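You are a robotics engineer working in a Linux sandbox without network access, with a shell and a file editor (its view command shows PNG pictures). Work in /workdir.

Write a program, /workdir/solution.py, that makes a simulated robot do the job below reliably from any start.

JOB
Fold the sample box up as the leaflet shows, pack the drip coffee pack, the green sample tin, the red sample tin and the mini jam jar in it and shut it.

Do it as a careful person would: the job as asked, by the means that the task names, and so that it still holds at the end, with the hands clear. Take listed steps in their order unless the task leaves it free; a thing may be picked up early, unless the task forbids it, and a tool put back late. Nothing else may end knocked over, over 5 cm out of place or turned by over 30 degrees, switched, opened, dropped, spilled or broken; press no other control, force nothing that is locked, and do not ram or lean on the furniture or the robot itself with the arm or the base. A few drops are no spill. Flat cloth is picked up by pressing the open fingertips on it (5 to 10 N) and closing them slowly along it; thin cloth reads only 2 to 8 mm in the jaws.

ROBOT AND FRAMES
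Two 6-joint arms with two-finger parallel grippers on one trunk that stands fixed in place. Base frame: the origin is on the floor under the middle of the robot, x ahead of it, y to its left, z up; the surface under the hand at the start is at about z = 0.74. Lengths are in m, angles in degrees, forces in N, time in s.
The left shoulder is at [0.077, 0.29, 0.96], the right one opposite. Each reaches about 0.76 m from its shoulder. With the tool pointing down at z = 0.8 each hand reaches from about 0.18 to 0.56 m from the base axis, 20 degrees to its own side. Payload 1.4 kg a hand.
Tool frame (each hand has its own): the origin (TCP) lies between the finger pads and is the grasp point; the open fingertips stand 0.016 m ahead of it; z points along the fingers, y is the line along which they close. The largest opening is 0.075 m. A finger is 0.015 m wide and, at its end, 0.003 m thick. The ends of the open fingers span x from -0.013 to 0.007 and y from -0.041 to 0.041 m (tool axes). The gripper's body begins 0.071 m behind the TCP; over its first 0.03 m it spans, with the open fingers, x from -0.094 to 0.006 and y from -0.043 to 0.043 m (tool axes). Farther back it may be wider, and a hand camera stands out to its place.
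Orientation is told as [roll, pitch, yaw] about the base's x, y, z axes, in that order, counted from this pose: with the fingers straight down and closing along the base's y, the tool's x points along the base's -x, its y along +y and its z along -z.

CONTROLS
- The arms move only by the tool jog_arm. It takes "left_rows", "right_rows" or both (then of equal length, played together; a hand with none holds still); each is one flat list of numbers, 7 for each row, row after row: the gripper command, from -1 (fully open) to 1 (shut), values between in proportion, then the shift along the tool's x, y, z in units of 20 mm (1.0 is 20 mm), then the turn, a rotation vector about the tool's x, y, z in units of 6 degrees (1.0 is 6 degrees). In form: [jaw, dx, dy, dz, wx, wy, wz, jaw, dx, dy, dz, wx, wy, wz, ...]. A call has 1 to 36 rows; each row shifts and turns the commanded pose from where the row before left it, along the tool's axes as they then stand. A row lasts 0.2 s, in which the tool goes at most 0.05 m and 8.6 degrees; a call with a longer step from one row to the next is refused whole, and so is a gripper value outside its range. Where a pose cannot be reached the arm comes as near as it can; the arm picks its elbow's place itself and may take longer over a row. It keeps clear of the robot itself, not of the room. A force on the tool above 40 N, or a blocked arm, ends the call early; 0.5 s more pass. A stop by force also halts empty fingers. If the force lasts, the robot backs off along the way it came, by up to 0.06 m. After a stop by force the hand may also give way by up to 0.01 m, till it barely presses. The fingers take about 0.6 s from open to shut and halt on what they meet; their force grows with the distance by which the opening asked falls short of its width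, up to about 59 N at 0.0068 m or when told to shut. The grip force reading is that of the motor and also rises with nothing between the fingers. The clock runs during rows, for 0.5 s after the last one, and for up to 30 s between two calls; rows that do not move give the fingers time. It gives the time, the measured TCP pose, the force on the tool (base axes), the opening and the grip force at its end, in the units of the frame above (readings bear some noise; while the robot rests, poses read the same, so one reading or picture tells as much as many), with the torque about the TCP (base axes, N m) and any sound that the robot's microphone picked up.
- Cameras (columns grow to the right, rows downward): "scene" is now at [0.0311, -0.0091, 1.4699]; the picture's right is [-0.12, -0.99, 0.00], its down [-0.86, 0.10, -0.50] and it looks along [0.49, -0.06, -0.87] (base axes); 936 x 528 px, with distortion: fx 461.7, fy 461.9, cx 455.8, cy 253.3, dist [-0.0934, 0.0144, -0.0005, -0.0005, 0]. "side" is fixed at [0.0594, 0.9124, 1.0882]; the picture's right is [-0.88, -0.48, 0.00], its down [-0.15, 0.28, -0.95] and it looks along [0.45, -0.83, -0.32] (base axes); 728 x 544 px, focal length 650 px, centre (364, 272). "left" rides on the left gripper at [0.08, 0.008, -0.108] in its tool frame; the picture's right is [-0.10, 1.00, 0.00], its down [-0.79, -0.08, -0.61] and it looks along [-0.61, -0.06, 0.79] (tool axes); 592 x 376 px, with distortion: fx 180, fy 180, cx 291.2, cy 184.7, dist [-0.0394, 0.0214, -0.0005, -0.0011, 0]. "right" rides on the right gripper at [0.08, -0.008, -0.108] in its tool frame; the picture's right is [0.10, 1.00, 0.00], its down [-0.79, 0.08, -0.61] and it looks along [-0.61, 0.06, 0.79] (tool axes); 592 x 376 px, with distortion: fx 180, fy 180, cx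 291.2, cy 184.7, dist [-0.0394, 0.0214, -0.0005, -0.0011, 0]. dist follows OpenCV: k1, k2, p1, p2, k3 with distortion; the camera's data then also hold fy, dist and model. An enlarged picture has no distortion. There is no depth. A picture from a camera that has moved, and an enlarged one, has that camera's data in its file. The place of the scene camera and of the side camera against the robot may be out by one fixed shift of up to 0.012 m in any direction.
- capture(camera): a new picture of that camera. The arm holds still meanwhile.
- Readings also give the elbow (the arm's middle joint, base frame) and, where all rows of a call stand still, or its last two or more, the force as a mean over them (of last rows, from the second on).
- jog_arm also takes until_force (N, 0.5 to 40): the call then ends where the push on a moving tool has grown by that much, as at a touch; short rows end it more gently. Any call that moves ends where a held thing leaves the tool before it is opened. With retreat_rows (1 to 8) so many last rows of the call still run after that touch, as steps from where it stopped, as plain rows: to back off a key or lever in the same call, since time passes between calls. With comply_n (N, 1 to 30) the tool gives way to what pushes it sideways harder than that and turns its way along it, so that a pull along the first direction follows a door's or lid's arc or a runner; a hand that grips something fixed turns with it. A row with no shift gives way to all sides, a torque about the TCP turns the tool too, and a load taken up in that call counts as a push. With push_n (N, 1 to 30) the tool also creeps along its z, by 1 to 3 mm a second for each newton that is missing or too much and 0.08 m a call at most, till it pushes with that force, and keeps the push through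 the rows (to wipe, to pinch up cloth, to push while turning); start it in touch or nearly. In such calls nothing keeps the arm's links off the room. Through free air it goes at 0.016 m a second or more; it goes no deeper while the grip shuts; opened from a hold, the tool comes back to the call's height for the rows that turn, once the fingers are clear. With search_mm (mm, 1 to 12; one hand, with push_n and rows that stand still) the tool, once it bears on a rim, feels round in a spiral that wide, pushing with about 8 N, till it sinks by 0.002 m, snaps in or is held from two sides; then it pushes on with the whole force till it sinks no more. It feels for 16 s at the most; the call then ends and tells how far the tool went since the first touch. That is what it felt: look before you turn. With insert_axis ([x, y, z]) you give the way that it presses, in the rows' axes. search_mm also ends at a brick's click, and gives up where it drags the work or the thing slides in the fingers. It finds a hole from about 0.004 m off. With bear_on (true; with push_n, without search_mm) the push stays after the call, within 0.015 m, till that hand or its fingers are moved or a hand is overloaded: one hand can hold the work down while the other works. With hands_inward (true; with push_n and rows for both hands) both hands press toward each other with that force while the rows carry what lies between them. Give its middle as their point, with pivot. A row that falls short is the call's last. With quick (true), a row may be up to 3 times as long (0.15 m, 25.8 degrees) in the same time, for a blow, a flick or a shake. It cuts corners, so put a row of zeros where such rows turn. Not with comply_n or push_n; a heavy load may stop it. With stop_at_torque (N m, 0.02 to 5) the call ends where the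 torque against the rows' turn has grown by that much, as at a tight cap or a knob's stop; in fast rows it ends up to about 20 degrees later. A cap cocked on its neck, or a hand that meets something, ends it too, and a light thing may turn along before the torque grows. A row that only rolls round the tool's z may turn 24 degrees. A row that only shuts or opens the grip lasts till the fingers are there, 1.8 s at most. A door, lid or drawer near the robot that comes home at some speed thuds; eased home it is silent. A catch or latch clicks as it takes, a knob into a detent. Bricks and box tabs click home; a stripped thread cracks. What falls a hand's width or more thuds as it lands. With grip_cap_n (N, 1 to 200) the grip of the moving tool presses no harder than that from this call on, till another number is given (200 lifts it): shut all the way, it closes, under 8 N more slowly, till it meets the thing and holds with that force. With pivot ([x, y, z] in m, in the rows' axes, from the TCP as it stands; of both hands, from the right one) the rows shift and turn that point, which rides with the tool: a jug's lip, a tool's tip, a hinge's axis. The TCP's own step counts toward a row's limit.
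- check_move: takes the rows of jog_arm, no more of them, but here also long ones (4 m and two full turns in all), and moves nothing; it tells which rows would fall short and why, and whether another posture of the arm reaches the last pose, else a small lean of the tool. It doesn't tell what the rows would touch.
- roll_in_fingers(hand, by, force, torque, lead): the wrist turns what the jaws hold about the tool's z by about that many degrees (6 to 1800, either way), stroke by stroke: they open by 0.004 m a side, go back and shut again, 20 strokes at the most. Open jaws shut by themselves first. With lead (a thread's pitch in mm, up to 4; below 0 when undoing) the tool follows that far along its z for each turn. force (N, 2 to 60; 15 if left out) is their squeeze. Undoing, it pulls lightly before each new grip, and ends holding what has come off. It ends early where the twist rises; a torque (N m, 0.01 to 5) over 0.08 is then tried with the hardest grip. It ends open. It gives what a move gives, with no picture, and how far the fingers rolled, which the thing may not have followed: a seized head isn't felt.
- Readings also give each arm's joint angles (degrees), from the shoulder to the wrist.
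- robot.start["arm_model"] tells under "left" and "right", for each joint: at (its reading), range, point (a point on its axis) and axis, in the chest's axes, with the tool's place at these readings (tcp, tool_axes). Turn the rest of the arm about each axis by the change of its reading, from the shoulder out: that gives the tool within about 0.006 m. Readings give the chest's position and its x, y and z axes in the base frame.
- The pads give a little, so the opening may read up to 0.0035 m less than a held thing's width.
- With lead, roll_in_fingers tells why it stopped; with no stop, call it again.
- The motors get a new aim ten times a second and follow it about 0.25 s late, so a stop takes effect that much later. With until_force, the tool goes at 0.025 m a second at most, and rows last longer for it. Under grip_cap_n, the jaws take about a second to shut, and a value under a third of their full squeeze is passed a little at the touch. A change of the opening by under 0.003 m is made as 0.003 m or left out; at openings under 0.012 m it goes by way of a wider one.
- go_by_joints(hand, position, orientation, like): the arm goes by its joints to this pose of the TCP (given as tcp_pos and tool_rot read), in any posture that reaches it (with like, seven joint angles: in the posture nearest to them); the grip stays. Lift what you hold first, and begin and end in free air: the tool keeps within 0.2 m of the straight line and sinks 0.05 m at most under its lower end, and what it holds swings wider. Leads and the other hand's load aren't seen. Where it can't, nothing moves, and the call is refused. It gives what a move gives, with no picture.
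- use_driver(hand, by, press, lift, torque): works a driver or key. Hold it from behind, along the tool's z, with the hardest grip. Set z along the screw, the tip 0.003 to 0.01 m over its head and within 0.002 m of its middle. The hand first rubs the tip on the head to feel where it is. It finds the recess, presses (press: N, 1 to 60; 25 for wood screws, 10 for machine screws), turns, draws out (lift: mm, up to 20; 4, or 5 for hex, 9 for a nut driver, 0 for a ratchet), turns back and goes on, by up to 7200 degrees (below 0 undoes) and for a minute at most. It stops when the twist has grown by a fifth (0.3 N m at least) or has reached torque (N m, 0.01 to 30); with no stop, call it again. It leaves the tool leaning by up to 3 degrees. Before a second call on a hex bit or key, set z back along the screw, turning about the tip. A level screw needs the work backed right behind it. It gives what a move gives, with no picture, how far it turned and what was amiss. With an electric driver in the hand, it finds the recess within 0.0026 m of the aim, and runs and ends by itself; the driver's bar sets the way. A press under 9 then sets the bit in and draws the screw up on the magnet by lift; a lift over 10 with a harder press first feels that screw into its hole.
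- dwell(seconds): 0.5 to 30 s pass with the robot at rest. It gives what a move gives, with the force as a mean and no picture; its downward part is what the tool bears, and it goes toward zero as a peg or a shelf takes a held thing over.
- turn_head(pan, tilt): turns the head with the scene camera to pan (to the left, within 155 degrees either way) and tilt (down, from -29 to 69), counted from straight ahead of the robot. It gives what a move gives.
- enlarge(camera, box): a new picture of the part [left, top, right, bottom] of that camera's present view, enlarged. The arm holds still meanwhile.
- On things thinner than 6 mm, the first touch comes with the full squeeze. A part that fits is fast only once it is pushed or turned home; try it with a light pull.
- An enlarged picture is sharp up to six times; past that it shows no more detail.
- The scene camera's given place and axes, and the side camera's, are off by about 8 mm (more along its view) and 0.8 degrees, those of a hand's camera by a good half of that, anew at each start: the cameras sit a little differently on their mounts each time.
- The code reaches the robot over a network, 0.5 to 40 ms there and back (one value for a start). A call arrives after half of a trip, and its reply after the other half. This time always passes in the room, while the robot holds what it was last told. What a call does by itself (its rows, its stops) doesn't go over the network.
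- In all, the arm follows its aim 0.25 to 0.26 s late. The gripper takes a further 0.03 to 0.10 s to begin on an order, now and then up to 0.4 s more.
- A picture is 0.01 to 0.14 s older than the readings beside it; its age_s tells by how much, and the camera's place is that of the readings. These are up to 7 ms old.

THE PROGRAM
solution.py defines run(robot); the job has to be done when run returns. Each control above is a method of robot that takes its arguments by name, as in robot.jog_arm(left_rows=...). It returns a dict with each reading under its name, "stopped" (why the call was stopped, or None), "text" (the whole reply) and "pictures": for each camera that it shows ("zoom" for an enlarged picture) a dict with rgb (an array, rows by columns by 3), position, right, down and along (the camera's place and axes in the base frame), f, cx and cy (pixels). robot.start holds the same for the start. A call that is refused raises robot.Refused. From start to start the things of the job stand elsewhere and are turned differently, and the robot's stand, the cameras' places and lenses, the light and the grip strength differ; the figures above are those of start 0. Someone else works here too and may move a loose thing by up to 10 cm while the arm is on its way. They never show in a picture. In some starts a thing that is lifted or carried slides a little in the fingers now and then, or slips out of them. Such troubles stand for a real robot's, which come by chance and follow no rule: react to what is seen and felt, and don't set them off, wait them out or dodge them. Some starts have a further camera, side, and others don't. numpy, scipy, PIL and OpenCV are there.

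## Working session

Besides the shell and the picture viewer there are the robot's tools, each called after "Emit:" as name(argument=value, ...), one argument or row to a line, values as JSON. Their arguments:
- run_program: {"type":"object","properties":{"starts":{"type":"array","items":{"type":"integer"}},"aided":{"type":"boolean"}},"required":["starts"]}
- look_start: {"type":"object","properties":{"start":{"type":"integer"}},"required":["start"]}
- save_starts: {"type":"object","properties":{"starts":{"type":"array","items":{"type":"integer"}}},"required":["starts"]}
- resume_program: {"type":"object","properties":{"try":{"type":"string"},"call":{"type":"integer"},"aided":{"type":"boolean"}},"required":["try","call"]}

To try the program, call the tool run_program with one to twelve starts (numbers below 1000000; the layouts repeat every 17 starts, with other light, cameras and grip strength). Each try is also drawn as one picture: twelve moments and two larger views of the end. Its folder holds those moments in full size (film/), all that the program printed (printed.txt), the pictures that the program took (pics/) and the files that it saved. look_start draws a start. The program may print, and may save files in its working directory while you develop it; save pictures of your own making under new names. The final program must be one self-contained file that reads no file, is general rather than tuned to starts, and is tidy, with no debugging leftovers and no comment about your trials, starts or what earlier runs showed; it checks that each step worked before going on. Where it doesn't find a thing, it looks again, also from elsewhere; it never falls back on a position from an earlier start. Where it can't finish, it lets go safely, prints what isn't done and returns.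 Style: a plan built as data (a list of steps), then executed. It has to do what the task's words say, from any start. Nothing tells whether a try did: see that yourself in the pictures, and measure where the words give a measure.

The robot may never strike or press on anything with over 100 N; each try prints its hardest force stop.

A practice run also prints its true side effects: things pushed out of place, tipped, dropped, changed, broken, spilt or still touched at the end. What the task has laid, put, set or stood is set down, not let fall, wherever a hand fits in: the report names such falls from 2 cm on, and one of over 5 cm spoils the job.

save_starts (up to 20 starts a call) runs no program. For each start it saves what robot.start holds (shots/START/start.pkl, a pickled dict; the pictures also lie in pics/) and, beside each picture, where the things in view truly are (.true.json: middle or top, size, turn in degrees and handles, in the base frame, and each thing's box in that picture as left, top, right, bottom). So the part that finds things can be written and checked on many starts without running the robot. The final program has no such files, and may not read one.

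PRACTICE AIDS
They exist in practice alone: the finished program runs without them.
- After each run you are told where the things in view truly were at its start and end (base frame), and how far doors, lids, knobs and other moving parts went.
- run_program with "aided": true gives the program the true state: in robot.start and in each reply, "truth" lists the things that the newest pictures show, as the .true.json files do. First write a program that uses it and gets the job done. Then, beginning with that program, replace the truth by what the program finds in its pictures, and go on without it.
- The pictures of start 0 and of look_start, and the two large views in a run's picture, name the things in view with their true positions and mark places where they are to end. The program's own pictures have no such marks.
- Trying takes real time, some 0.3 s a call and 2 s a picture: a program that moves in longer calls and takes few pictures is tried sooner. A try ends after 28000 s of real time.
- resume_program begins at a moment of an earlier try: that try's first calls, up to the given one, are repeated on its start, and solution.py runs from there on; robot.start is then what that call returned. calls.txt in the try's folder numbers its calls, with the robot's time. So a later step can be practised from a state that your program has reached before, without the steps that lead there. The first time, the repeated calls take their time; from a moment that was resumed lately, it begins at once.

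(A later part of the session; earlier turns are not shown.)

View /workdir/m.png

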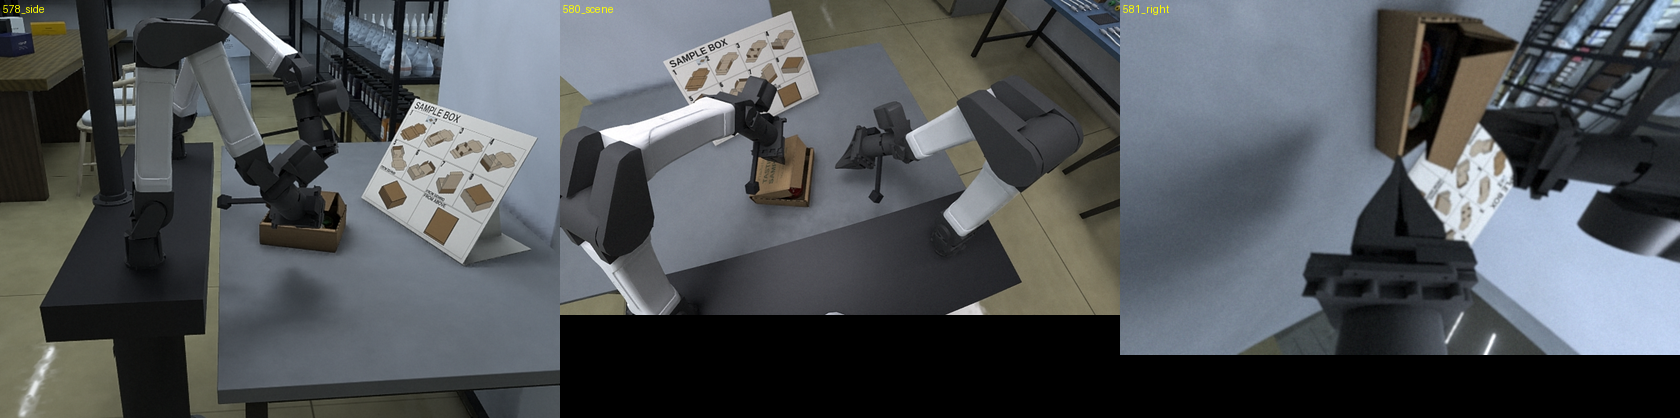

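```bash
cd /workdir; ls; ls runs | tail -15; wc -l dev/*.py; cat dev/lib1.py
```

```text
dev
log.txt
m.png
m0.png
m1.png
m2.png
pics
runs
shots
solution.py
start0
068_start12
069_start12
070_start12
071_start12
072_start12
073_start12
074_start12
075_start12
076_start12
077_start12
078_start12
079_start12
080_start12
081_start12
082_start12
   35 dev/fitarm.py
   18 dev/fitk.py
   16 dev/geom0.py
   10 dev/k.py
  100 dev/lib0.py
  143 dev/lib1.py
   40 dev/mock.py
   12 dev/mont.py
  181 dev/ops1.py
   68 dev/pnp.py
   15 dev/rect.py
   25 dev/top.py
  663 total
import numpy as np, pickle, glob, builtins
from scipy.spatial.transform import Rotation as Rot
np.set_printoptions(precision=1,suppress=True,linewidth=200)
_log=open('log.txt','w')
def print(*a,**k): builtins.print(*a,**k,file=_log,flush=True)
X,Y,Z=np.eye(3); HANDS=('left','right'); TIP=0.016; OPEN=0.075
def rotm(ax,deg): return Rot.from_rotvec(np.radians(deg)*np.array(ax,float)/np.linalg.norm(ax)).as_matrix()
def rpy(r,p,y): return Rot.from_euler('xyz',[r,p,y],degrees=True).as_matrix()@np.diag([-1.,1,-1])
def torpy(R): return Rot.from_matrix(R@np.diag([-1.,1,-1])).as_euler('xyz',degrees=True)
def cs(d): return np.cos(np.radians(d)),np.sin(np.radians(d))
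def tr(r): return {t['name'].replace('sample box ',''):t for t in r.get('truth',[])}
SH={'left side':'L','right side':'R','left front ear':'LFe','right front ear':'RFe','left back ear':'LBe','right back ear':'RBe','front wall':'F','wall top':'T','inner wall':'I','back wall':'B','lid':'Lid','lid flap':'Fl','left lid wing':'LW','right lid wing':'RW'}
KQ=np.array([80,80,80,10,10,10.]); FLEX=np.array([.03,.03,.03,.55,.55,.55])
class Arm:
    def __init__(s,start,h):
        m=start['arm_model'][h]; k=[0,1,3,4,5,6]
        s.at=np.array(m['at'])[k]; s.lim=np.array(m['range'])[k]
        s.pt=np.array(m['point'])[k]+start['chest position']; s.ax=np.array(m['axis'])[k]; s.ax/=np.linalg.norm(s.ax,axis=1)[:,None]
        s.p0=np.array(m['tcp'])+start['chest position']; s.R0=Rot.from_matrix(np.array(m['tool_axes']).T).as_matrix()
        s.dq=np.zeros(6); s.shift=np.zeros(3)
    def fk(s,q):
        R=np.eye(3); t=np.zeros(3); P=[];A=[]
        Q=Rot.from_rotvec(np.radians(q-s.at)[:,None]*s.ax).as_matrix()
        for i in range(6):
            P.append(R@s.pt[i]+t); A.append(R@s.ax[i])
            t=t+R@(s.pt[i]-Q[i]@s.pt[i]); R=R@Q[i]
        return R@s.p0+t,R@s.R0,np.array(P),np.array(A)
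    def ik(s,p,R,q=None,it=60):
        q=np.array(s.at if q is None else q,float)
        for _ in range(it):
            p1,R1,P,A=s.fk(q)
            e=np.r_[p-p1,0.2*Rot.from_matrix(R@R1.T).as_rotvec()]
            if np.linalg.norm(e)<5e-5: break
            J=np.r_[np.cross(A,p1-P).T,0.2*A.T]
            dq=np.degrees(np.linalg.solve(J.T@J+2e-5*np.eye(6),J.T@e))
            q=np.clip(q+dq*min(1,25/np.abs(dq).max()),s.lim[:,0],s.lim[:,1])
        return q,np.linalg.norm(e)
    def weight(s,p,R,P,A):
        pts=np.array([(P[1]+P[2])/2,(P[2]+P[3])/2,P[4],P[5],p+R@[-0.03,0,-0.09]]); m=np.array([1.47,.98,.47,.4,.75])
        return np.array([-9.81*np.cross(A[j],pts[max(j-1,0):]-P[j])[:,2]@m[max(j-1,0):] for j in range(6)])
    def command(s,p,R,F,pt,q,T=np.zeros(3)):
        q,e=s.ik(p-s.shift,R,q); p1,R1,P,A=s.fk(q)
        tau=np.cross(A,pt-s.shift-P)@F+A@T; s.qm=q-s.dq-FLEX*(s.weight(p1,R1,P,A)-tau)
        return s.qm+np.degrees(tau/KQ),q,e
    def true(s,q,F):
        p,R,P,A=s.fk(q)
        p,R,_,_=s.fk(q+s.dq+FLEX*(s.weight(p,R,P,A)-np.cross(A,p+R@[0,0,TIP]-P)@F))
        return p+s.shift,R
class W:
    """waypoint: finger f (-1, 0, 1 along tool y) has its tip at pos and exerts F"""
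    def __init__(s,pos,R,w=OPEN,f=0,F=(0,0,0),n=1,jaw=None,fp=None,T=(0,0,0)):
        s.T=np.array(T,float); s.f=f
        s.tip=np.array(pos,float); s.R=R; s.p=s.tip-R@[0,f*w/2,TIP]; s.F=np.array(F,float); s.n=n
        s.jaw=1-2*w/OPEN if jaw is None else jaw; s.fp=s.tip if fp is None else fp
class Rig:
    def __init__(s,robot,cal=None):
        s.r=robot; s.last=robot.start; s.rec=[]; s.truth={}
        s.cmd={h:s.read(h) for h in HANDS}; s.F={h:np.zeros(3) for h in HANDS}; s.trim={h:np.zeros(6) for h in HANDS}
        s.jaw={h:1-2*min(s.last[h+'_opening'],OPEN)/OPEN for h in HANDS}; s.start=robot.start; s.way={}; s.lost={h:True for h in HANDS}
        if s.last['time_s']>0:
            for f in sorted(glob.glob('/workdir/runs/*/rec.pkl'))[::-1]:
                rec=pickle.load(open(f,'rb'))
                m=[(abs(r.get('time_s',-9)-s.last['time_s']),i) for i,(c,r) in enumerate(rec) if abs(r.get('time_s',-9)-s.last['time_s'])<1.0 and all(np.allclose(r[h+'_tcp_pos'],s.last[h+'_tcp_pos'],atol=5e-3) for h in HANDS)]
                if m: s.cmd,s.F,s.trim,s.jaw,s.truth,s.start=rec[min(m)[1]][0]; print('resumed',f,min(m)); break
            else: print('no record')
        s.start={k:s.start[k] for k in ('arm_model','chest position')}
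        s.arm={h:Arm(s.start,h) for h in HANDS}; s.note(s.last)
        if cal:
            for h,x in pickle.load(open(cal,'rb')).items(): s.arm[h].dq=x[:6]; s.arm[h].shift=x[15:18]/1000
    def note(s,r):
        s.last={**s.last,**r}; s.truth={**s.truth,**tr(r)}
        s.rec.append(((dict(s.cmd),dict(s.F),dict(s.trim),dict(s.jaw),s.truth,s.start),{k:v for k,v in s.last.items() if k not in('pictures','truth','text','arm_model')})); pickle.dump(s.rec,open('rec.pkl','wb')); return r
    def read(s,h): return np.array(s.last[h+'_tcp_pos']),rpy(*s.last[h+'_tool_rot'])
    def q(s,h): return np.array(s.last[h+'_joint angles'])[[0,1,3,4,5,6]]
    def w(s,h): return s.last[h+'_opening']
    def pose(s,h): return s.arm[h].true(s.q(h),s.F[h])
    def tip(s,h,f=0): p,R=s.pose(h); return p+R@[0,f*s.w(h)/2,TIP]
    def go(s,left=None,right=None,step=0.03,turn=7,rest=1,**kw):
        ways={h:w for h,w in (('left',left),('right',right)) if w}; rows={h:[] for h in ways}; q={h:s.q(h) for h in ways}
        for i in range(max(map(len,ways.values()))):
            seg={}
            for h,ws in ways.items():
                w=ws[min(i,len(ws)-1)]; qc,q[h],e=s.arm[h].command(w.p,w.R,w.F,w.fp,q[h],w.T)
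                if e>0.003: raise RuntimeError(f'ik {h} {i} {e:.3f} {q[h]}')
                p1,R1=s.arm[h].fk(qc+s.trim[h])[:2]; p,R=s.cmd[h]; rv=Rot.from_matrix(R.T@R1).as_rotvec()
                seg[h]=(p1-p,rv,R,w.jaw,max(w.n,int(np.ceil(max(np.linalg.norm(p1-p)/step,np.degrees(np.linalg.norm(rv))/turn)))))
                s.cmd[h]=(p1,R1); s.F[h]=w.F; s.jaw[h]=w.jaw; s.way[h]=w
            n=max(v[4] for v in seg.values())
            for h,(d,rv,R,jaw,_) in seg.items():
                for k in range(n):
                    rows[h].append([float(np.clip(jaw,-1,1)),*(R.T@d/n/0.02),*(np.degrees(rv/n)/6)]); R=R@Rot.from_rotvec(rv/n).as_matrix()
        for h in rows: rows[h]+=[[rows[h][-1][0],0,0,0,0,0,0]]*rest
        return s.play(rows,**kw)
    def play(s,rows,**kw):
        for i in range(0,max(map(len,rows.values())),36):
            r=s.last=s.r.jog_arm(**{h+'_rows':[float(x) for r in v[i:i+36] for x in r] for h,v in rows.items()},**kw)
            odd={k:v for k,v in r.items() if ('reach' in k or 'sound' in k or 'heard' in k or k=='stopped') and v}
            if odd: print('   !!',' '.join(map(str,odd.values()))[:100])
            if r['stopped'] or any('reach' in k for k in odd):
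                for h in rows: s.cmd[h]=s.read(h); s.F[h]=np.zeros(3); s.lost[h]=True
                s.note(r); return False
        s.note(r); return True
    def jump(s,h,w):
        qc,q,e=s.arm[h].command(w.p,w.R,w.F,w.fp,s.q(h))
        if e>0.003: raise RuntimeError(f'ik {h} {e:.3f} {q}')
        p,R=s.arm[h].fk(qc)[:2]; r=s.r.go_by_joints(hand=h,position=p.tolist(),orientation=torpy(R).tolist(),like=np.insert(qc,2,0).tolist())
        s.cmd[h]=(p,R); s.F[h]=w.F; s.way[h]=w; s.lost[h]=False; s.trim[h]=np.zeros(6); s.note(r)
        if r['stopped']: print('   !!',r['stopped'][:100])
        print('jump',h,(s.read(h)[0]-p)*1000,s.q(h)-qc)
    def grip(s,h,w,n=5,**kw):
        s.jaw[h]=1-2*w/OPEN; return s.play({h:[[s.jaw[h],0,0,0,0,0,0]]*n},**kw)
    def settle(s,h,tol=0.002):
        w=s.way[h]; A=s.arm[h]
        for _ in range(3):
            p,R=s.pose(h)
            if np.linalg.norm(p-w.p)<tol: break
            s.trim[h]=s.trim[h]+0.7*(A.command(w.p,w.R,w.F,w.fp,s.q(h))[0]-s.q(h)); w.n=1; s.go(**{h:[w]})
    def track(s,h,ws,gain=0.85,rep=None,off=np.zeros(3),tol=0.005,most=0.06,tries=3,**kw):
        for w in ws:
            n=getattr(w,'free',np.zeros(3))
            for k in range(tries):
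                off=off-n*(n@off); p=w.p; w.p=p+off; w.off=off
                ok=s.go(**{h:[w]},rest=0,step=0.02,**kw); w.p=p
                if rep: rep(w)
                if not ok and 'held' not in str(s.last['stopped']): return off
                e=w.tip-s.tip(h,w.f); e-=n*(n@e); off=off+gain*e; off=off*min(1,most/np.linalg.norm(off))
                if np.linalg.norm(e)<tol: break
        return off
    def st(s,*names):
        t=s.truth; b=t['sample box']
        return f"box {b['centre'][0]:.3f} {b['centre'][1]:.3f} y{b['yaw']:.0f} t{b['tilt']} "+' '.join(f"{v}={t[k]['now']:.0f}" for k,v in SH.items() if k in t and (v in names or not names and abs(t[k]['now'])>1))
    def box(s):
        t=s.truth['sample box']; return np.r_[t['centre'][:2],0.7415],rotm(Z,t['yaw'])
    def ang(s,k): return s.truth[{v:k for k,v in SH.items()}[k]]['now']
    def cap(s,cam): return s.note(s.r.capture(camera=cam))['pictures'][cam]
    def zoom(s,cam,pt,half):
        if not hasattr(s,'cams'): s.cams={}
        if cam not in s.cams: s.cams[cam]=s.cap(cam)
        c=s.cams[cam]; d=np.array(pt)-c['position']; z=d@c['along']
        u=c['cx']+c['f']*(d@c['right'])/z; v=c['cy']+c['f']*(d@c['down'])/z
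        H,W_=c['rgb'].shape[:2]; hw=c['f']*half/z; hh=hw*H/W_
        u=np.clip(u,hw,W_-hw); v=np.clip(v,hh,H-hh)
        return s.note(s.r.enlarge(camera=cam,box=[int(u-hw),int(v-hh),int(u+hw),int(v+hh)]))
```

```bash
cd /workdir; cat dev/ops1.py; cat /tmp/body.py
```

```text
PAN={'R':((0.0865,0),(1,0),0.0505,1),'L':((-0.0865,0),(-1,0),0.0505,-1),'RW':((0.0815,0.218),(1,0),0.0427,1),'LW':((-0.0815,0.218),(-1,0),0.0427,-1),'Fl':((0,0.2778),(0,1),0.0417,1),'I':((0,-0.1294),(0,-1),0.054,-1),'F':((0,-0.079),(0,-1),0.052,-1)}
class Hinge:
    def __init__(s,b,name,along=0.):
        c,Rb=b.box(); o,u,s.L,s.f=PAN[name]; s.u=Rb@np.r_[u,0]; s.v=np.cross(s.u,Z); s.o=c+Rb@(np.r_[o,0]+along*np.abs([u[1],u[0],0])); s.name=name; s.lean={'L':-15,'F':-15,'I':-11}.get(name,0)
    def at(s,u,z): return s.o+u*s.u+z*Z
    def vec(s,u,z): return u*s.u+z*Z
    def rot(s,phi): return rotm(s.v,phi)@np.c_[np.cross(s.f*s.u,-Z),s.f*s.u,-Z]@rotm(Y,s.lean)
    def of(s,p): return 1000*np.array([s.u,Z])@(p-s.o)
def angle(b,name): return b.ang('T')+b.ang('I') if name=='I' else b.ang(name)
def span(L,d,t,phi):
    if t-phi<90: return L*cs(t-phi)[0]+d*cs(phi)[0]+0.0015
    return (d*cs(t)[1]+0.0015)/cs(t-phi)[1]
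def stroke(b,name,along=0,h='left',N=22,phi1=40,hold=0,tmax=138):
    H=Hinge(b,name,along); f=H.f; L=H.L; top=0.0015; t=angle(b,name); c,s=cs(t); names=('T','I','F') if name=='I' else (name,)
    def rep(tag): print(f'{b.last["time_s"]:.0f}',tag,H.of(b.tip(h,-f)),H.of(b.tip(h,f)),round(b.last[h+'_wrist_force'][2]),round(b.w(h)*1000,1),b.last[h+'_grasp_force'],b.st(*names))
    phi0=np.interp(t,[7,8,35,70],[-2.3,-0.5,1,12]); d=min(0.045,(OPEN-0.0045-L*cs(t-phi0)[0])/cs(phi0)[0]); cap=12
    R=H.rot(phi0); mid=H.at(-d+(0.0375 if phi0<-2 else 0),0); b.trim[h]*=0
    if np.linalg.norm(b.tip(h,-f)-H.at(-d,0.012))>0.04: b.go(**{h:[W(b.tip(h,-f)*[1,1,0]+Z*0.82,b.pose(h)[1],OPEN,-f),W(H.at(-d,0.075),R,OPEN,-f)]})
    if b.lost[h]: b.jump(h,W(H.at(-d,0.02),R,OPEN,-f))
    b.go(**{h:[W(H.at(-d,0.009),R,OPEN,-f)]}); b.settle(h)
    b.go(**{h:[W(H.at(-d,top),R,OPEN,-f,-7*Z,fp=H.at(0.0375-d,0),n=2),W(H.at(-d,top),R,OPEN,-f,-(N+2)*Z,fp=mid,n=3)]}); b.trim[h]*=0; rep(f'{name} press {d*1000:.0f}')
    P=b.tip(h,-f); d=min(d+0.002,-H.of(P)[0]/1000); w=span(L,d,t,phi0); hh=L*cs(t-phi0)[1]-d*cs(phi0)[1]
    b.go(**{h:[W(P,R,w,-f,-(N+2)*Z,fp=mid,jaw=1-2*(w-0.006)/OPEN,n=4)]},rest=3,grip_cap_n=cap); rep(f'shut {w*1000:.0f}'); ws=[]
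    for phi in phi0+(phi1-phi0)*np.array([.06,.17,.3,.43,.56,.68,.79,.88,.95,.985,1]):
        t=max(t,min(135,phi+np.degrees(np.arcsin(min(1,(d*cs(phi)[1]+hh)/L))))); t=min(t,phi+75); w=span(L,d,t,phi)
        ws.append(W(P,H.rot(phi),w,-f,-N*Z,jaw=1-2*max(w-0.007,span(L,d,tmax,phi))/OPEN))
        if tmax<130 and t>tmax-8: break
    ok=b.go(**{h:ws},step=0.02,turn=8,grip_cap_n=cap); rep(f'roll {t:.0f} {w*1000:.0f}')
    if tmax<130:
        w=span(L,d,tmax,phi); ok=b.go(**{h:[W(P,H.rot(phi),w,-f,-N*Z,n=3)]},step=0.02,turn=8,grip_cap_n=18,rest=2); rep(f'set {w*1000:.0f} {phi:.0f}')
    elif ok and t-phi>42:
        ws=[]
        for t in np.linspace(t,138,6)[1:]:
            w=span(L,d,t,phi); ws.append(W(P,H.rot(phi),w,-f,-N*Z,jaw=1-2*max(0.013,w-0.007)/OPEN))
        ok=b.go(**{h:ws},step=0.02,turn=8,grip_cap_n=18,rest=2); rep(f'close {w*1000:.0f}')
        if hold and angle(b,name)>122: b.note(b.r.dwell(seconds=hold)); rep('held')
    w=b.w(h); P=b.tip(h,-f); back=max(phi0,4)
    b.go(**{h:[W(P,H.rot(phi-(phi-back)*k/8),w+(OPEN-w)*k/4,-f,-N*Z*0.6) for k in range(1,5)]+[W(P,H.rot(back),OPEN,-f,-8*Z),W(P,H.rot(back),OPEN,-f),W(P+0.008*Z,H.rot(back),OPEN,-f)]},step=0.02); rep('off')
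def fold(b,name,goal,along=0,**kw):
    for k in range(5):
        if angle(b,name)>=goal: break
        stroke(b,name,along,**kw)
def drag(b,h,pos,goal,yaw,N=8):
    c,Rb=b.box(); R=Rb@rpy(0,0,-90); P=c+Rb@np.r_[pos,0.0015]; b.trim[h]*=0
    b.go(**{h:[W(P+0.06*Z,R),W(P+0.008*Z,R),W(P,R,F=-N*Z,n=3)]}); b.cap(h)
    for k in range(3):
        c,Rb=b.box(); P=b.tip(h); R=b.pose(h)[1]; Q=rotm(Z,yaw)@Rb.T; P1=np.r_[goal,0.7415]+Q@(P-c); dv=P1-P; dist=np.linalg.norm(dv)
        print('drag',b.st('F'))
        if dist<0.006: break
        R=rpy(0,0,torpy(R)[2]); F=-N*Z+0.5*N*dv/dist
        b.go(**{h:[W(P,R,F=F),W(P1,Q@R,F=F,n=5),W(P1,Q@R,F=-N*Z)]},step=0.015)
    P=b.tip(h); b.go(**{h:[W(P,R),W(P+0.07*Z,R)]}); print('dragged',b.st('F'))
def hold(b,h,pos,R,N=18,w=0.05):
    c,Rb=b.box(); P=c+Rb@np.r_[pos,0.0015]; R=Rb@R; b.trim[h]*=0
    if b.lost[h] or Rot.from_matrix(R.T@b.pose(h)[1]).magnitude()>1: b.jump(h,W(P+0.1*Z,R,w))
    b.go(**{h:[W(P+0.07*Z,R,w),W(P+0.01*Z,R,w),W(P,R,w,0,-4*Z,n=2)]}); P=b.tip(h)
    b.go(**{h:[W(P,R,w,0,-N*Z)]},step=0.015); print('hold',(P-c)*1000,b.last[h+'_wrist_force'])
    return lambda: b.go(**{h:[W(P,R,w),W(P+0.07*Z,R,w)]})
def ear(b,name,far=0.014,r=0.034,w=0.045):
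    c,Rb=b.box(); s=1 if name[0]=='R' else -1; e=1 if name[1]=='B' else -1; h='left' if e>0 else 'right'
    o=c+Rb@[s*0.0865,e*0.076,0]; u=Rb@[0,e,0]; n=Rb@[-s,0,0]; R=Rb@rpy(0,-30*(e<0),90); f=-np.sign(R[:,1]@n); R=rotm(np.cross(n,Z),6)@R; lead=0.0065 if e>0 else 0.016
    def at(U,N,FU=0,FN=0,z=0.01): return W(o+(U+lead)*u+N*n+z*Z,R,w,f,FU*u+FN*n)
    def rep(tag): print(f'{b.last["time_s"]:.0f}',tag,1000*np.array([u,n,Z])@(b.tip(h,f)-o-lead*u),b.st(name,name[0]))
    b.trim[h]*=0
    if b.lost[h] or Rot.from_matrix(R.T@b.pose(h)[1]).magnitude()>1: b.jump(h,at(r,-0.022,z=0.09))
    b.go(**{h:[at(r,-0.022,z=0.07),at(r,-0.02,z=0.013)]}); b.settle(h,0.004); rep('near'); b.trim[h]*=0
    b.go(**{h:[at(r,-0.005)]+[at(r*cs(t)[0],r*cs(t)[1],-2.2*cs(t)[1],2.2*cs(t)[0]) for t in range(15,91,15)]},step=0.02); rep(90)
    b.go(**{h:[at(-0.006,r,-2.2),at(-far,r-0.001,-2.4)]},step=0.02,rest=2); rep(120)
    b.go(**{h:[at(-0.002,r,-1.2),at(0.012,r,-0.5),at(0.026,r-0.004),at(0.028,r-0.004,z=0.07)]},step=0.025); rep('off')
def park(b,h):
    rise(b,h,0.87); b.jump(h,W((0.27,0.44 if h=='left' else -0.2,0.92),rpy(0,0,0)))
def rise(b,h,z=0.83,w=None): b.go(**{h:[W(b.tip(h)*[1,1,0]+Z*z,b.pose(h)[1],b.w(h) if w is None else w)]})
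def clamp(b,h='left',y=0.03,N=17):
    c,Rb=b.box(); R=Rb@rotm(Y,2)@rpy(0,-15,-90); b.trim[h]*=0; at=lambda x,z:c+Rb@[x,y,z]
    b.jump(h,W(at(-0.095,0.09),R,0.05)); b.go(**{h:[W(at(-0.093,0.012),R,0.05)]}); b.settle(h,0.003); b.trim[h]*=0
    b.go(**{h:[W(at(-0.09,0.009),R,0.03),W(at(-0.087,0.008),R,0.012),W(at(-0.0865,0.007),R,0.,n=5)]},grip_cap_n=20); print('clamp',Rb.T@(b.tip(h)-c)*1000,b.w(h),b.st('L','LFe'))
    P=b.tip(h); P[2]=0.743; b.go(**{h:[W(P,R,0,0,-N*Z)]},step=0.015); print('clamp',Rb.T@(b.tip(h)-c)*1000,torpy(Rb.T@b.pose(h)[1]),b.last[h+'_wrist_force'],b.st('L','LFe'))
def heard(b): return [l for l in b.last['text'].split('\n') if 'heard' in l]
class Front:
    def __init__(s,b,h='right'):
        s.b=b; s.h=h; s.H=Hinge(b,'F',-0.04); s.H.lean=-28
    def rep(s,w=None):
        b,h,H,f=s.b,s.h,s.H,s.H.f
        print(f'{b.last["time_s"]:.0f}',getattr(w,'tag',w),H.of(b.tip(h,-f)).round(),H.of(b.tip(h,f)).round(),(H.of(b.tip(h,b.way[h].f))-H.of(b.way[h].tip)).round(),round(b.w(h)*1000),round(b.last[h+'_grasp_force']),b.st('F','T','I','L','R','LFe','RFe')[18:],H.of(H.o+getattr(w,'off',0)).round(),*heard(b))
    def one(s,t,a,r,psi,Fn,w=0,Ft=0):
        V=lambda d:np.array(cs(d)); H=s.H
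        p=0.0504*V(t)+0.0066*V(t+min(90,max(a/2,a-18)))+r*V(t+a)-0.003*V(t+a+90)
        x=W(H.at(*p),H.rot(-psi),w,-H.f,H.vec(*(Fn*V(t+a+90)+Ft*V(t+a)))); x.tag=f'{t},{a:.0f}'; return x
    def under(s):
        b,h,H=s.b,s.h,s.H; a0=angle(b,'I'); e=0.057+0.0505*cs(a0)[0]; R=H.rot(-48); z=max(0.003,0.0505*cs(a0)[1]-0.012)
        b.jump(h,W(H.at(e+0.025,0.06),R,0.004))
        b.go(**{h:[W(H.at(e+0.02,0.03),R,0),W(H.at(e+0.005,z),R,0)]}); b.settle(h,0.003); s.rep('near'); b.trim[h]*=0
        b.go(**{h:[W(H.at(e-0.008,z),R,0)]},step=0.01); s.rep('touch')
    def crease(s):
        H=s.H; R=H.rot(-48)
        s.b.go(**{s.h:[W(H.at(0.088,0.016),R,0,0,H.vec(-2,3)),W(H.at(0.076,0.028),R,0,0,H.vec(-4,4)),W(H.at(0.066,0.034),R,0,0,H.vec(-5,3))]},step=0.01); s.rep('creased')
    def leave(s):
        H=s.H; R=H.rot(-48); s.b.go(**{s.h:[W(H.at(0.1,0.02),R,0),W(H.at(0.135,0.02),R,0),W(H.at(0.135,0.09),R,0)]}); s.rep('left')
    def sweep(s):
        b,h=s.b,s.h
        s.off=b.track(h,[s.one(*v) for v in [(10,52,.038,48,3),(22,56,.039,48,3.8,0.015),(35,65,.04,48,4,0.04),(46,72,.041,54,4,0.045)]],rep=s.rep,most=0.03)
    def two(s,t,a,r,Fz,gap=0):
        V=lambda d:np.array(cs(d)); H=s.H; psi=90-t
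        p=0.0504*V(t)+0.0066*V(t+min(90,a-18))+r*V(t+a)-0.003*V(t+a+90); w=(V(t-90)@-p)+0.0015+gap
        x=W(H.at(*p),H.rot(-psi),w,-H.f,H.vec(0,-Fz)); x.tag=f'{t},{a} w{w*1000:.0f}'; return x
    def pair(s,t,a,r,sF,Fn,M=0.28,lean=-28):
        V=lambda d:np.array(cs(d)); cr=lambda a,b:a[0]*b[1]-a[1]*b[0]; H=s.H; H.lean=lean
        p=0.0504*V(t)+0.0066*V(t+min(90,a-max(a/6,a/4-6)))+r*V(t+a)-0.002*V(t+a+90); q=sF*V(t)-0.004*V(t+90); d=q-p; psi=-np.degrees(np.arctan2(d[1],d[0]))
        F1=Fn*V(t+a+90); F2=max(0,M-cr(p,F1))/sF*V(t+90)
        x=W(H.at(*q),H.rot(-psi),np.hypot(*d),H.f,H.vec(*(F1+F2)),T=np.cross(H.vec(*-d),H.vec(*F1))); x.tag=f'{t},{a} psi{psi:.0f} w{np.hypot(*d)*1000:.0f}'; return x
    def capture(s):
        b,h=s.b,s.h
        off=b.track(h,[s.pair(*v) for v in [(55,72,.041,.043,3.5,.24),(65,62,.041,.043,2.5,.24),(74,56,.042,.042,2,.24),(80,58,.042,.041,2.3,.24)]],rep=s.rep,off=s.off,tol=0.003,most=0.02,tries=2,grip_cap_n=200)
        off=b.track(h,[s.pair(*v) for v in [(80,74,.042,.04,4.5,.2,-25),(80,88,.037,.04,7,.17,-20),(81,97,.028,.043,10,.17,-15)]],rep=s.rep,off=off,tol=0.004,most=0.012,tries=1)
        b.track(h,[s.two(*v) for v in [(83,106,.02,14),(85,118,.016,17),(86,132,.015,17),(88,146,.017,14),(89,160,.021,10),(90,174,.03,6)]],rep=s.rep,off=off*0.5,tol=0.004,most=0.008,tries=1,grip_cap_n=200)
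        b.zoom('side',b.box()[0]-0.05*Y,0.12)
    def latch(s):
        b,h,H=s.b,s.h,s.H; H.lean=-15; f=H.f
        def at(z,psi,w,n=1,Fz=0): return W(H.at(0.003,z),H.rot(-psi),w,f,H.vec(0,-Fz),n=n)
        b.go(**{h:[at(0.022,0,0.032,3)]}); s.rep('open')
        b.go(**{h:[at(0.006,0,0.032,3)]}); s.rep('down')
        b.go(**{h:[at(0.006,0,0.02,3),at(0.006,0,0.014,2),at(0.006,0,0.006,3)]},grip_cap_n=20,rest=3); s.rep('shut')
        for psi in (6,12,0,-8):
            if heard(b): break
            b.go(**{h:[at(0.006,psi,0.006,3)]},grip_cap_n=20,rest=3); s.rep(f'roll {psi}')
        b.go(**{h:[at(0.006,0,0.03,3)]}); s.rep('open')
class Lid:
    def __init__(s,b):
        s.b=b; c,Rb=b.box(); s.o=c+Rb@[0,0.079,0]; s.u=Rb@Y; s.v=np.cross(s.u,Z); s.Rb=Rb; s.c=c
    def at(s,u,z,x=0): return s.o+u*s.u+z*Z+x*s.v
    def vec(s,u,z): return u*s.u+z*Z
    def of(s,p): return (1000*np.array([s.u,Z])@(p-s.o)).round()
    def rot(s,phi,lean=0): return rotm(s.v,phi)@s.Rb@rpy(0,lean,0)
    def rep(s,w=None):
        b=s.b; h='left'
        print(f'{b.last["time_s"]:.0f}',getattr(w,'tag',w),s.of(b.tip(h,1)),s.of(b.tip(h,-1)),s.of(b.tip(h,b.way[h].f))-s.of(b.way[h].tip),round(b.w(h)*1000),b.st('B','Lid','Fl','LW','RW','LBe','RBe','L','R')[4:],*heard(b))
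    def hold(s):
        b=s.b; H=Hinge(b,'F',-0.0); H.lean=-12; at=lambda z,w,n=1,Fz=0:W(H.at(-0.003,z),H.rot(0),w,0,-Fz*Z,n=n)
        b.jump('right',at(0.1,0.04)); b.go(right=[at(0.07,0.04),at(0.012,0.04)]); b.settle('right',0.004)
        b.go(right=[at(0.012,0.014,2),at(0.012,0,3)],grip_cap_n=20,rest=5); b.go(right=[at(0.012,0,2,4)]); print('held',b.w('right'),b.st('F'))
        return lambda:b.go(right=[at(0.012,0.03,3),at(0.09,0.03)])
    def lift(s,t0=0,top=74):
        b=s.b; h='left'; V=lambda d:np.array(cs(d))
        def w(t,z,o,n=1,F=0):
            x=W(s.at(*(np.interp(t,[0,30,80],[0.199,0.197,0.19])*V(t)+z*V(t+90))),s.rot(min(t,0.5*t+28),-min(28,t*0.6)),o,0,s.vec(*(F*V(t+90))),n=n); x.tag=t; return x
        b.jump(h,w(t0,0.09,0.05)); b.go(left=[w(t0,0.06,0.05),w(t0,0.018,0.05)]); b.settle(h,0.004)
        b.go(left=[w(t0,0.018,0.012,2),w(t0,0.018,0,3)],grip_cap_n=12,rest=5); s.rep('pinched')
        for t in np.linspace(t0,top,8)[1:].round(): b.go(left=[w(t,0.018,0,F=1.2)],rest=0); s.rep(t)
        b.note(b.r.dwell(seconds=3)); b.cap('scene'); s.rep('held')
        b.go(left=[w(t-12,0.018,0),w(t-24,0.018,0),w(t-32,0.018,0),w(t-32,0.018,0.06,3),w(t-36,0.05,0.06),w(t-36,0.09,0.06)]); s.rep('off')
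    def push(s,way):
        b=s.b; h='left'; V=lambda d:np.array(cs(d))
        def w(B,L,r,psi,F=1.5,gap=0,lean=-28):
            x=W(s.at(*(0.0505*V(B)+r*V(B+L)-(0.003+gap)*V(B+L+90))),s.rot(psi,lean),0,0,s.vec(*(F*V(B+L+90)))); x.tag=f'{B},{L}'; return x
        return w
def set_ear(b,name,hold=5):
    c,Rb=b.box(); s=1 if name[0]=='R' else -1; h='left'
    o=c+Rb@[s*0.0865,0.076,0]; u=Rb@Y; n=Rb@[-s,0,0]; R=Rb@rotm(X,-16)@rpy(0,0,90); f=np.sign(R[:,1]@n)
    def at(U,N,w,FU=0,z=0.014,n_=1,jaw=None): return W(o+U*u+N*n+z*Z,R,w,f,FU*u,n=n_,jaw=jaw)
    def rep(tag): print(f'{b.last["time_s"]:.0f}',tag,1000*np.array([u,n,Z])@(b.tip(h,f)-o),round(b.w(h)*1000),b.last[h+'_grasp_force'],b.st(name,name[0]))
    b.trim[h]*=0
    if b.lost[h] or Rot.from_matrix(R.T@b.pose(h)[1]).magnitude()>1: b.jump(h,at(0.036,0.03,0.05,z=0.11))
    b.go(**{h:[at(0.036,0.03,0.05,z=0.09),at(0.036,0.03,0.05)]}); b.settle(h,0.004); rep('near'); b.trim[h]*=0
    b.go(**{h:[at(0.01,0.03,0.05,-2),at(-0.02,0.03,0.05,-2.5)]},step=0.02); rep('swept')
    b.go(**{h:[at(-0.02,0.028,0.034,-2,n_=2),at(-0.02,0.012,0.014,-1,n_=3)]},grip_cap_n=10,rest=4); rep('pinched')
    b.note(b.r.dwell(seconds=hold)); rep('held')
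    b.go(**{h:[at(-0.02,0.03,0.05,n_=3),at(0.02,0.03,0.05),at(0.022,0.03,0.05,z=0.09)]}); rep('off'); b.cap(h); rep('off')

def pack(b,p,yaw,width,goal,gyaw,cap,h='right',lean=-20):
    c,Rb=b.box(); R=rpy(0,lean,yaw); R1=Rb@rpy(0,lean,gyaw); z=0.751; back=lambda R:(R[:,2]*[1,1,0])*0.008
    P=np.r_[p[:2],z]+back(R); G=c+Rb@np.r_[goal,0]; G=np.r_[G[:2],z+0.003]+back(R1); o=min(OPEN,width+0.025)
    b.jump(h,W(P+0.08*Z,R,o)); b.go(**{h:[W(P+0.05*Z,R,o)]}); b.settle(h,0.003); b.go(**{h:[W(P,R,o)]}); b.settle(h,0.003)
    b.go(**{h:[W(P,R,width,n=3,jaw=1)]},grip_cap_n=cap,rest=6); print('grip',b.w(h),b.last[h+'_grasp_force'],(b.tip(h)-P)*1000); b.trim[h]*=0
    b.go(**{h:[W(P+0.085*Z,R,width,jaw=1),W(G+0.08*Z,R1,width,jaw=1),W(G+0.06*Z,R1,width,jaw=1)]}); b.settle(h,0.002)
    b.go(**{h:[W(G+0.01*Z,R1,width,jaw=1)]},step=0.015); b.settle(h,0.002)
    b.go(**{h:[W(G,R1,width,0,-4*Z,jaw=1,n=3)]}); print('down',(b.tip(h)-G)*1000,b.w(h))
    b.go(**{h:[W(G,R1,width+0.007,n=4),W(G+0.02*Z,R1,width+0.007,n=3),W(G+0.07*Z,R1,width+0.007)]},step=0.02); b.cap(h)
def carry(b,goal,yaw,h='right'):
    for k in range(2):
        c,Rb=b.box(); P=b.tip(h); R=b.pose(h)[1]; Q=rotm(Z,yaw)@Rb.T
        b.go(**{h:[W(np.r_[goal,0.7415]+Q@(P-c),Q@R,0,0,-2*Z,n=6)]},step=0.015,turn=3); print('carry',b.st('F'))
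def run(robot):
    b=Rig(robot,'/workdir/runs/021_start12/cal.pkl'); s=Lid(b); h='left'; w=s.push(None); V=lambda d:np.array(cs(d))
    def f(y,z,F=0,n=1): return W(s.at(y-0.079,z),s.rot(50,-10),0,0,F*s.u,n=n)
    def rep(t): s.rep(t); print('     right',s.of(b.tip('right'))+[79,0],[round(b.ang(k),1) for k in ('B','Lid','Fl','LW','RW')])
    b.go(right=[f(-0.125,0.08),f(-0.1,0.075)]); b.settle('right',0.003)
    b.go(left=[w(90,68,.09,-30,1.7)]); rep('ready')
    b.go(right=[f(-0.075,0.075,1.5),f(-0.058,0.075,2)],step=0.012); rep('pushed')
    for L,z in ((73,0.066),(79,0.06)):
        b.go(left=[w(90,L,.09,-30,2)],right=[f(-0.06,z,2)]); rep(L)
    b.go(right=[f(-0.075,0.06),f(-0.12,0.08),f(-0.16,0.1)]); rep('out'); b.cap('side')
    for L,F in ((85,2.5),(90,4),(90,10),(90,18)):
        b.go(left=[w(90,L,.1,-15,F,lean=-15)]); rep((L,F))
    b.note(robot.dwell(seconds=8)); rep('held')
    b.go(left=[w(90,90,.1,-15,0,lean=-15),w(90,90,.1,-15,0,0.07,lean=-15)]); rep('off')
    b.cap('side'); b.note(robot.dwell(seconds=8)); b.cap('scene'); rep('later'); b.cap('right')
```

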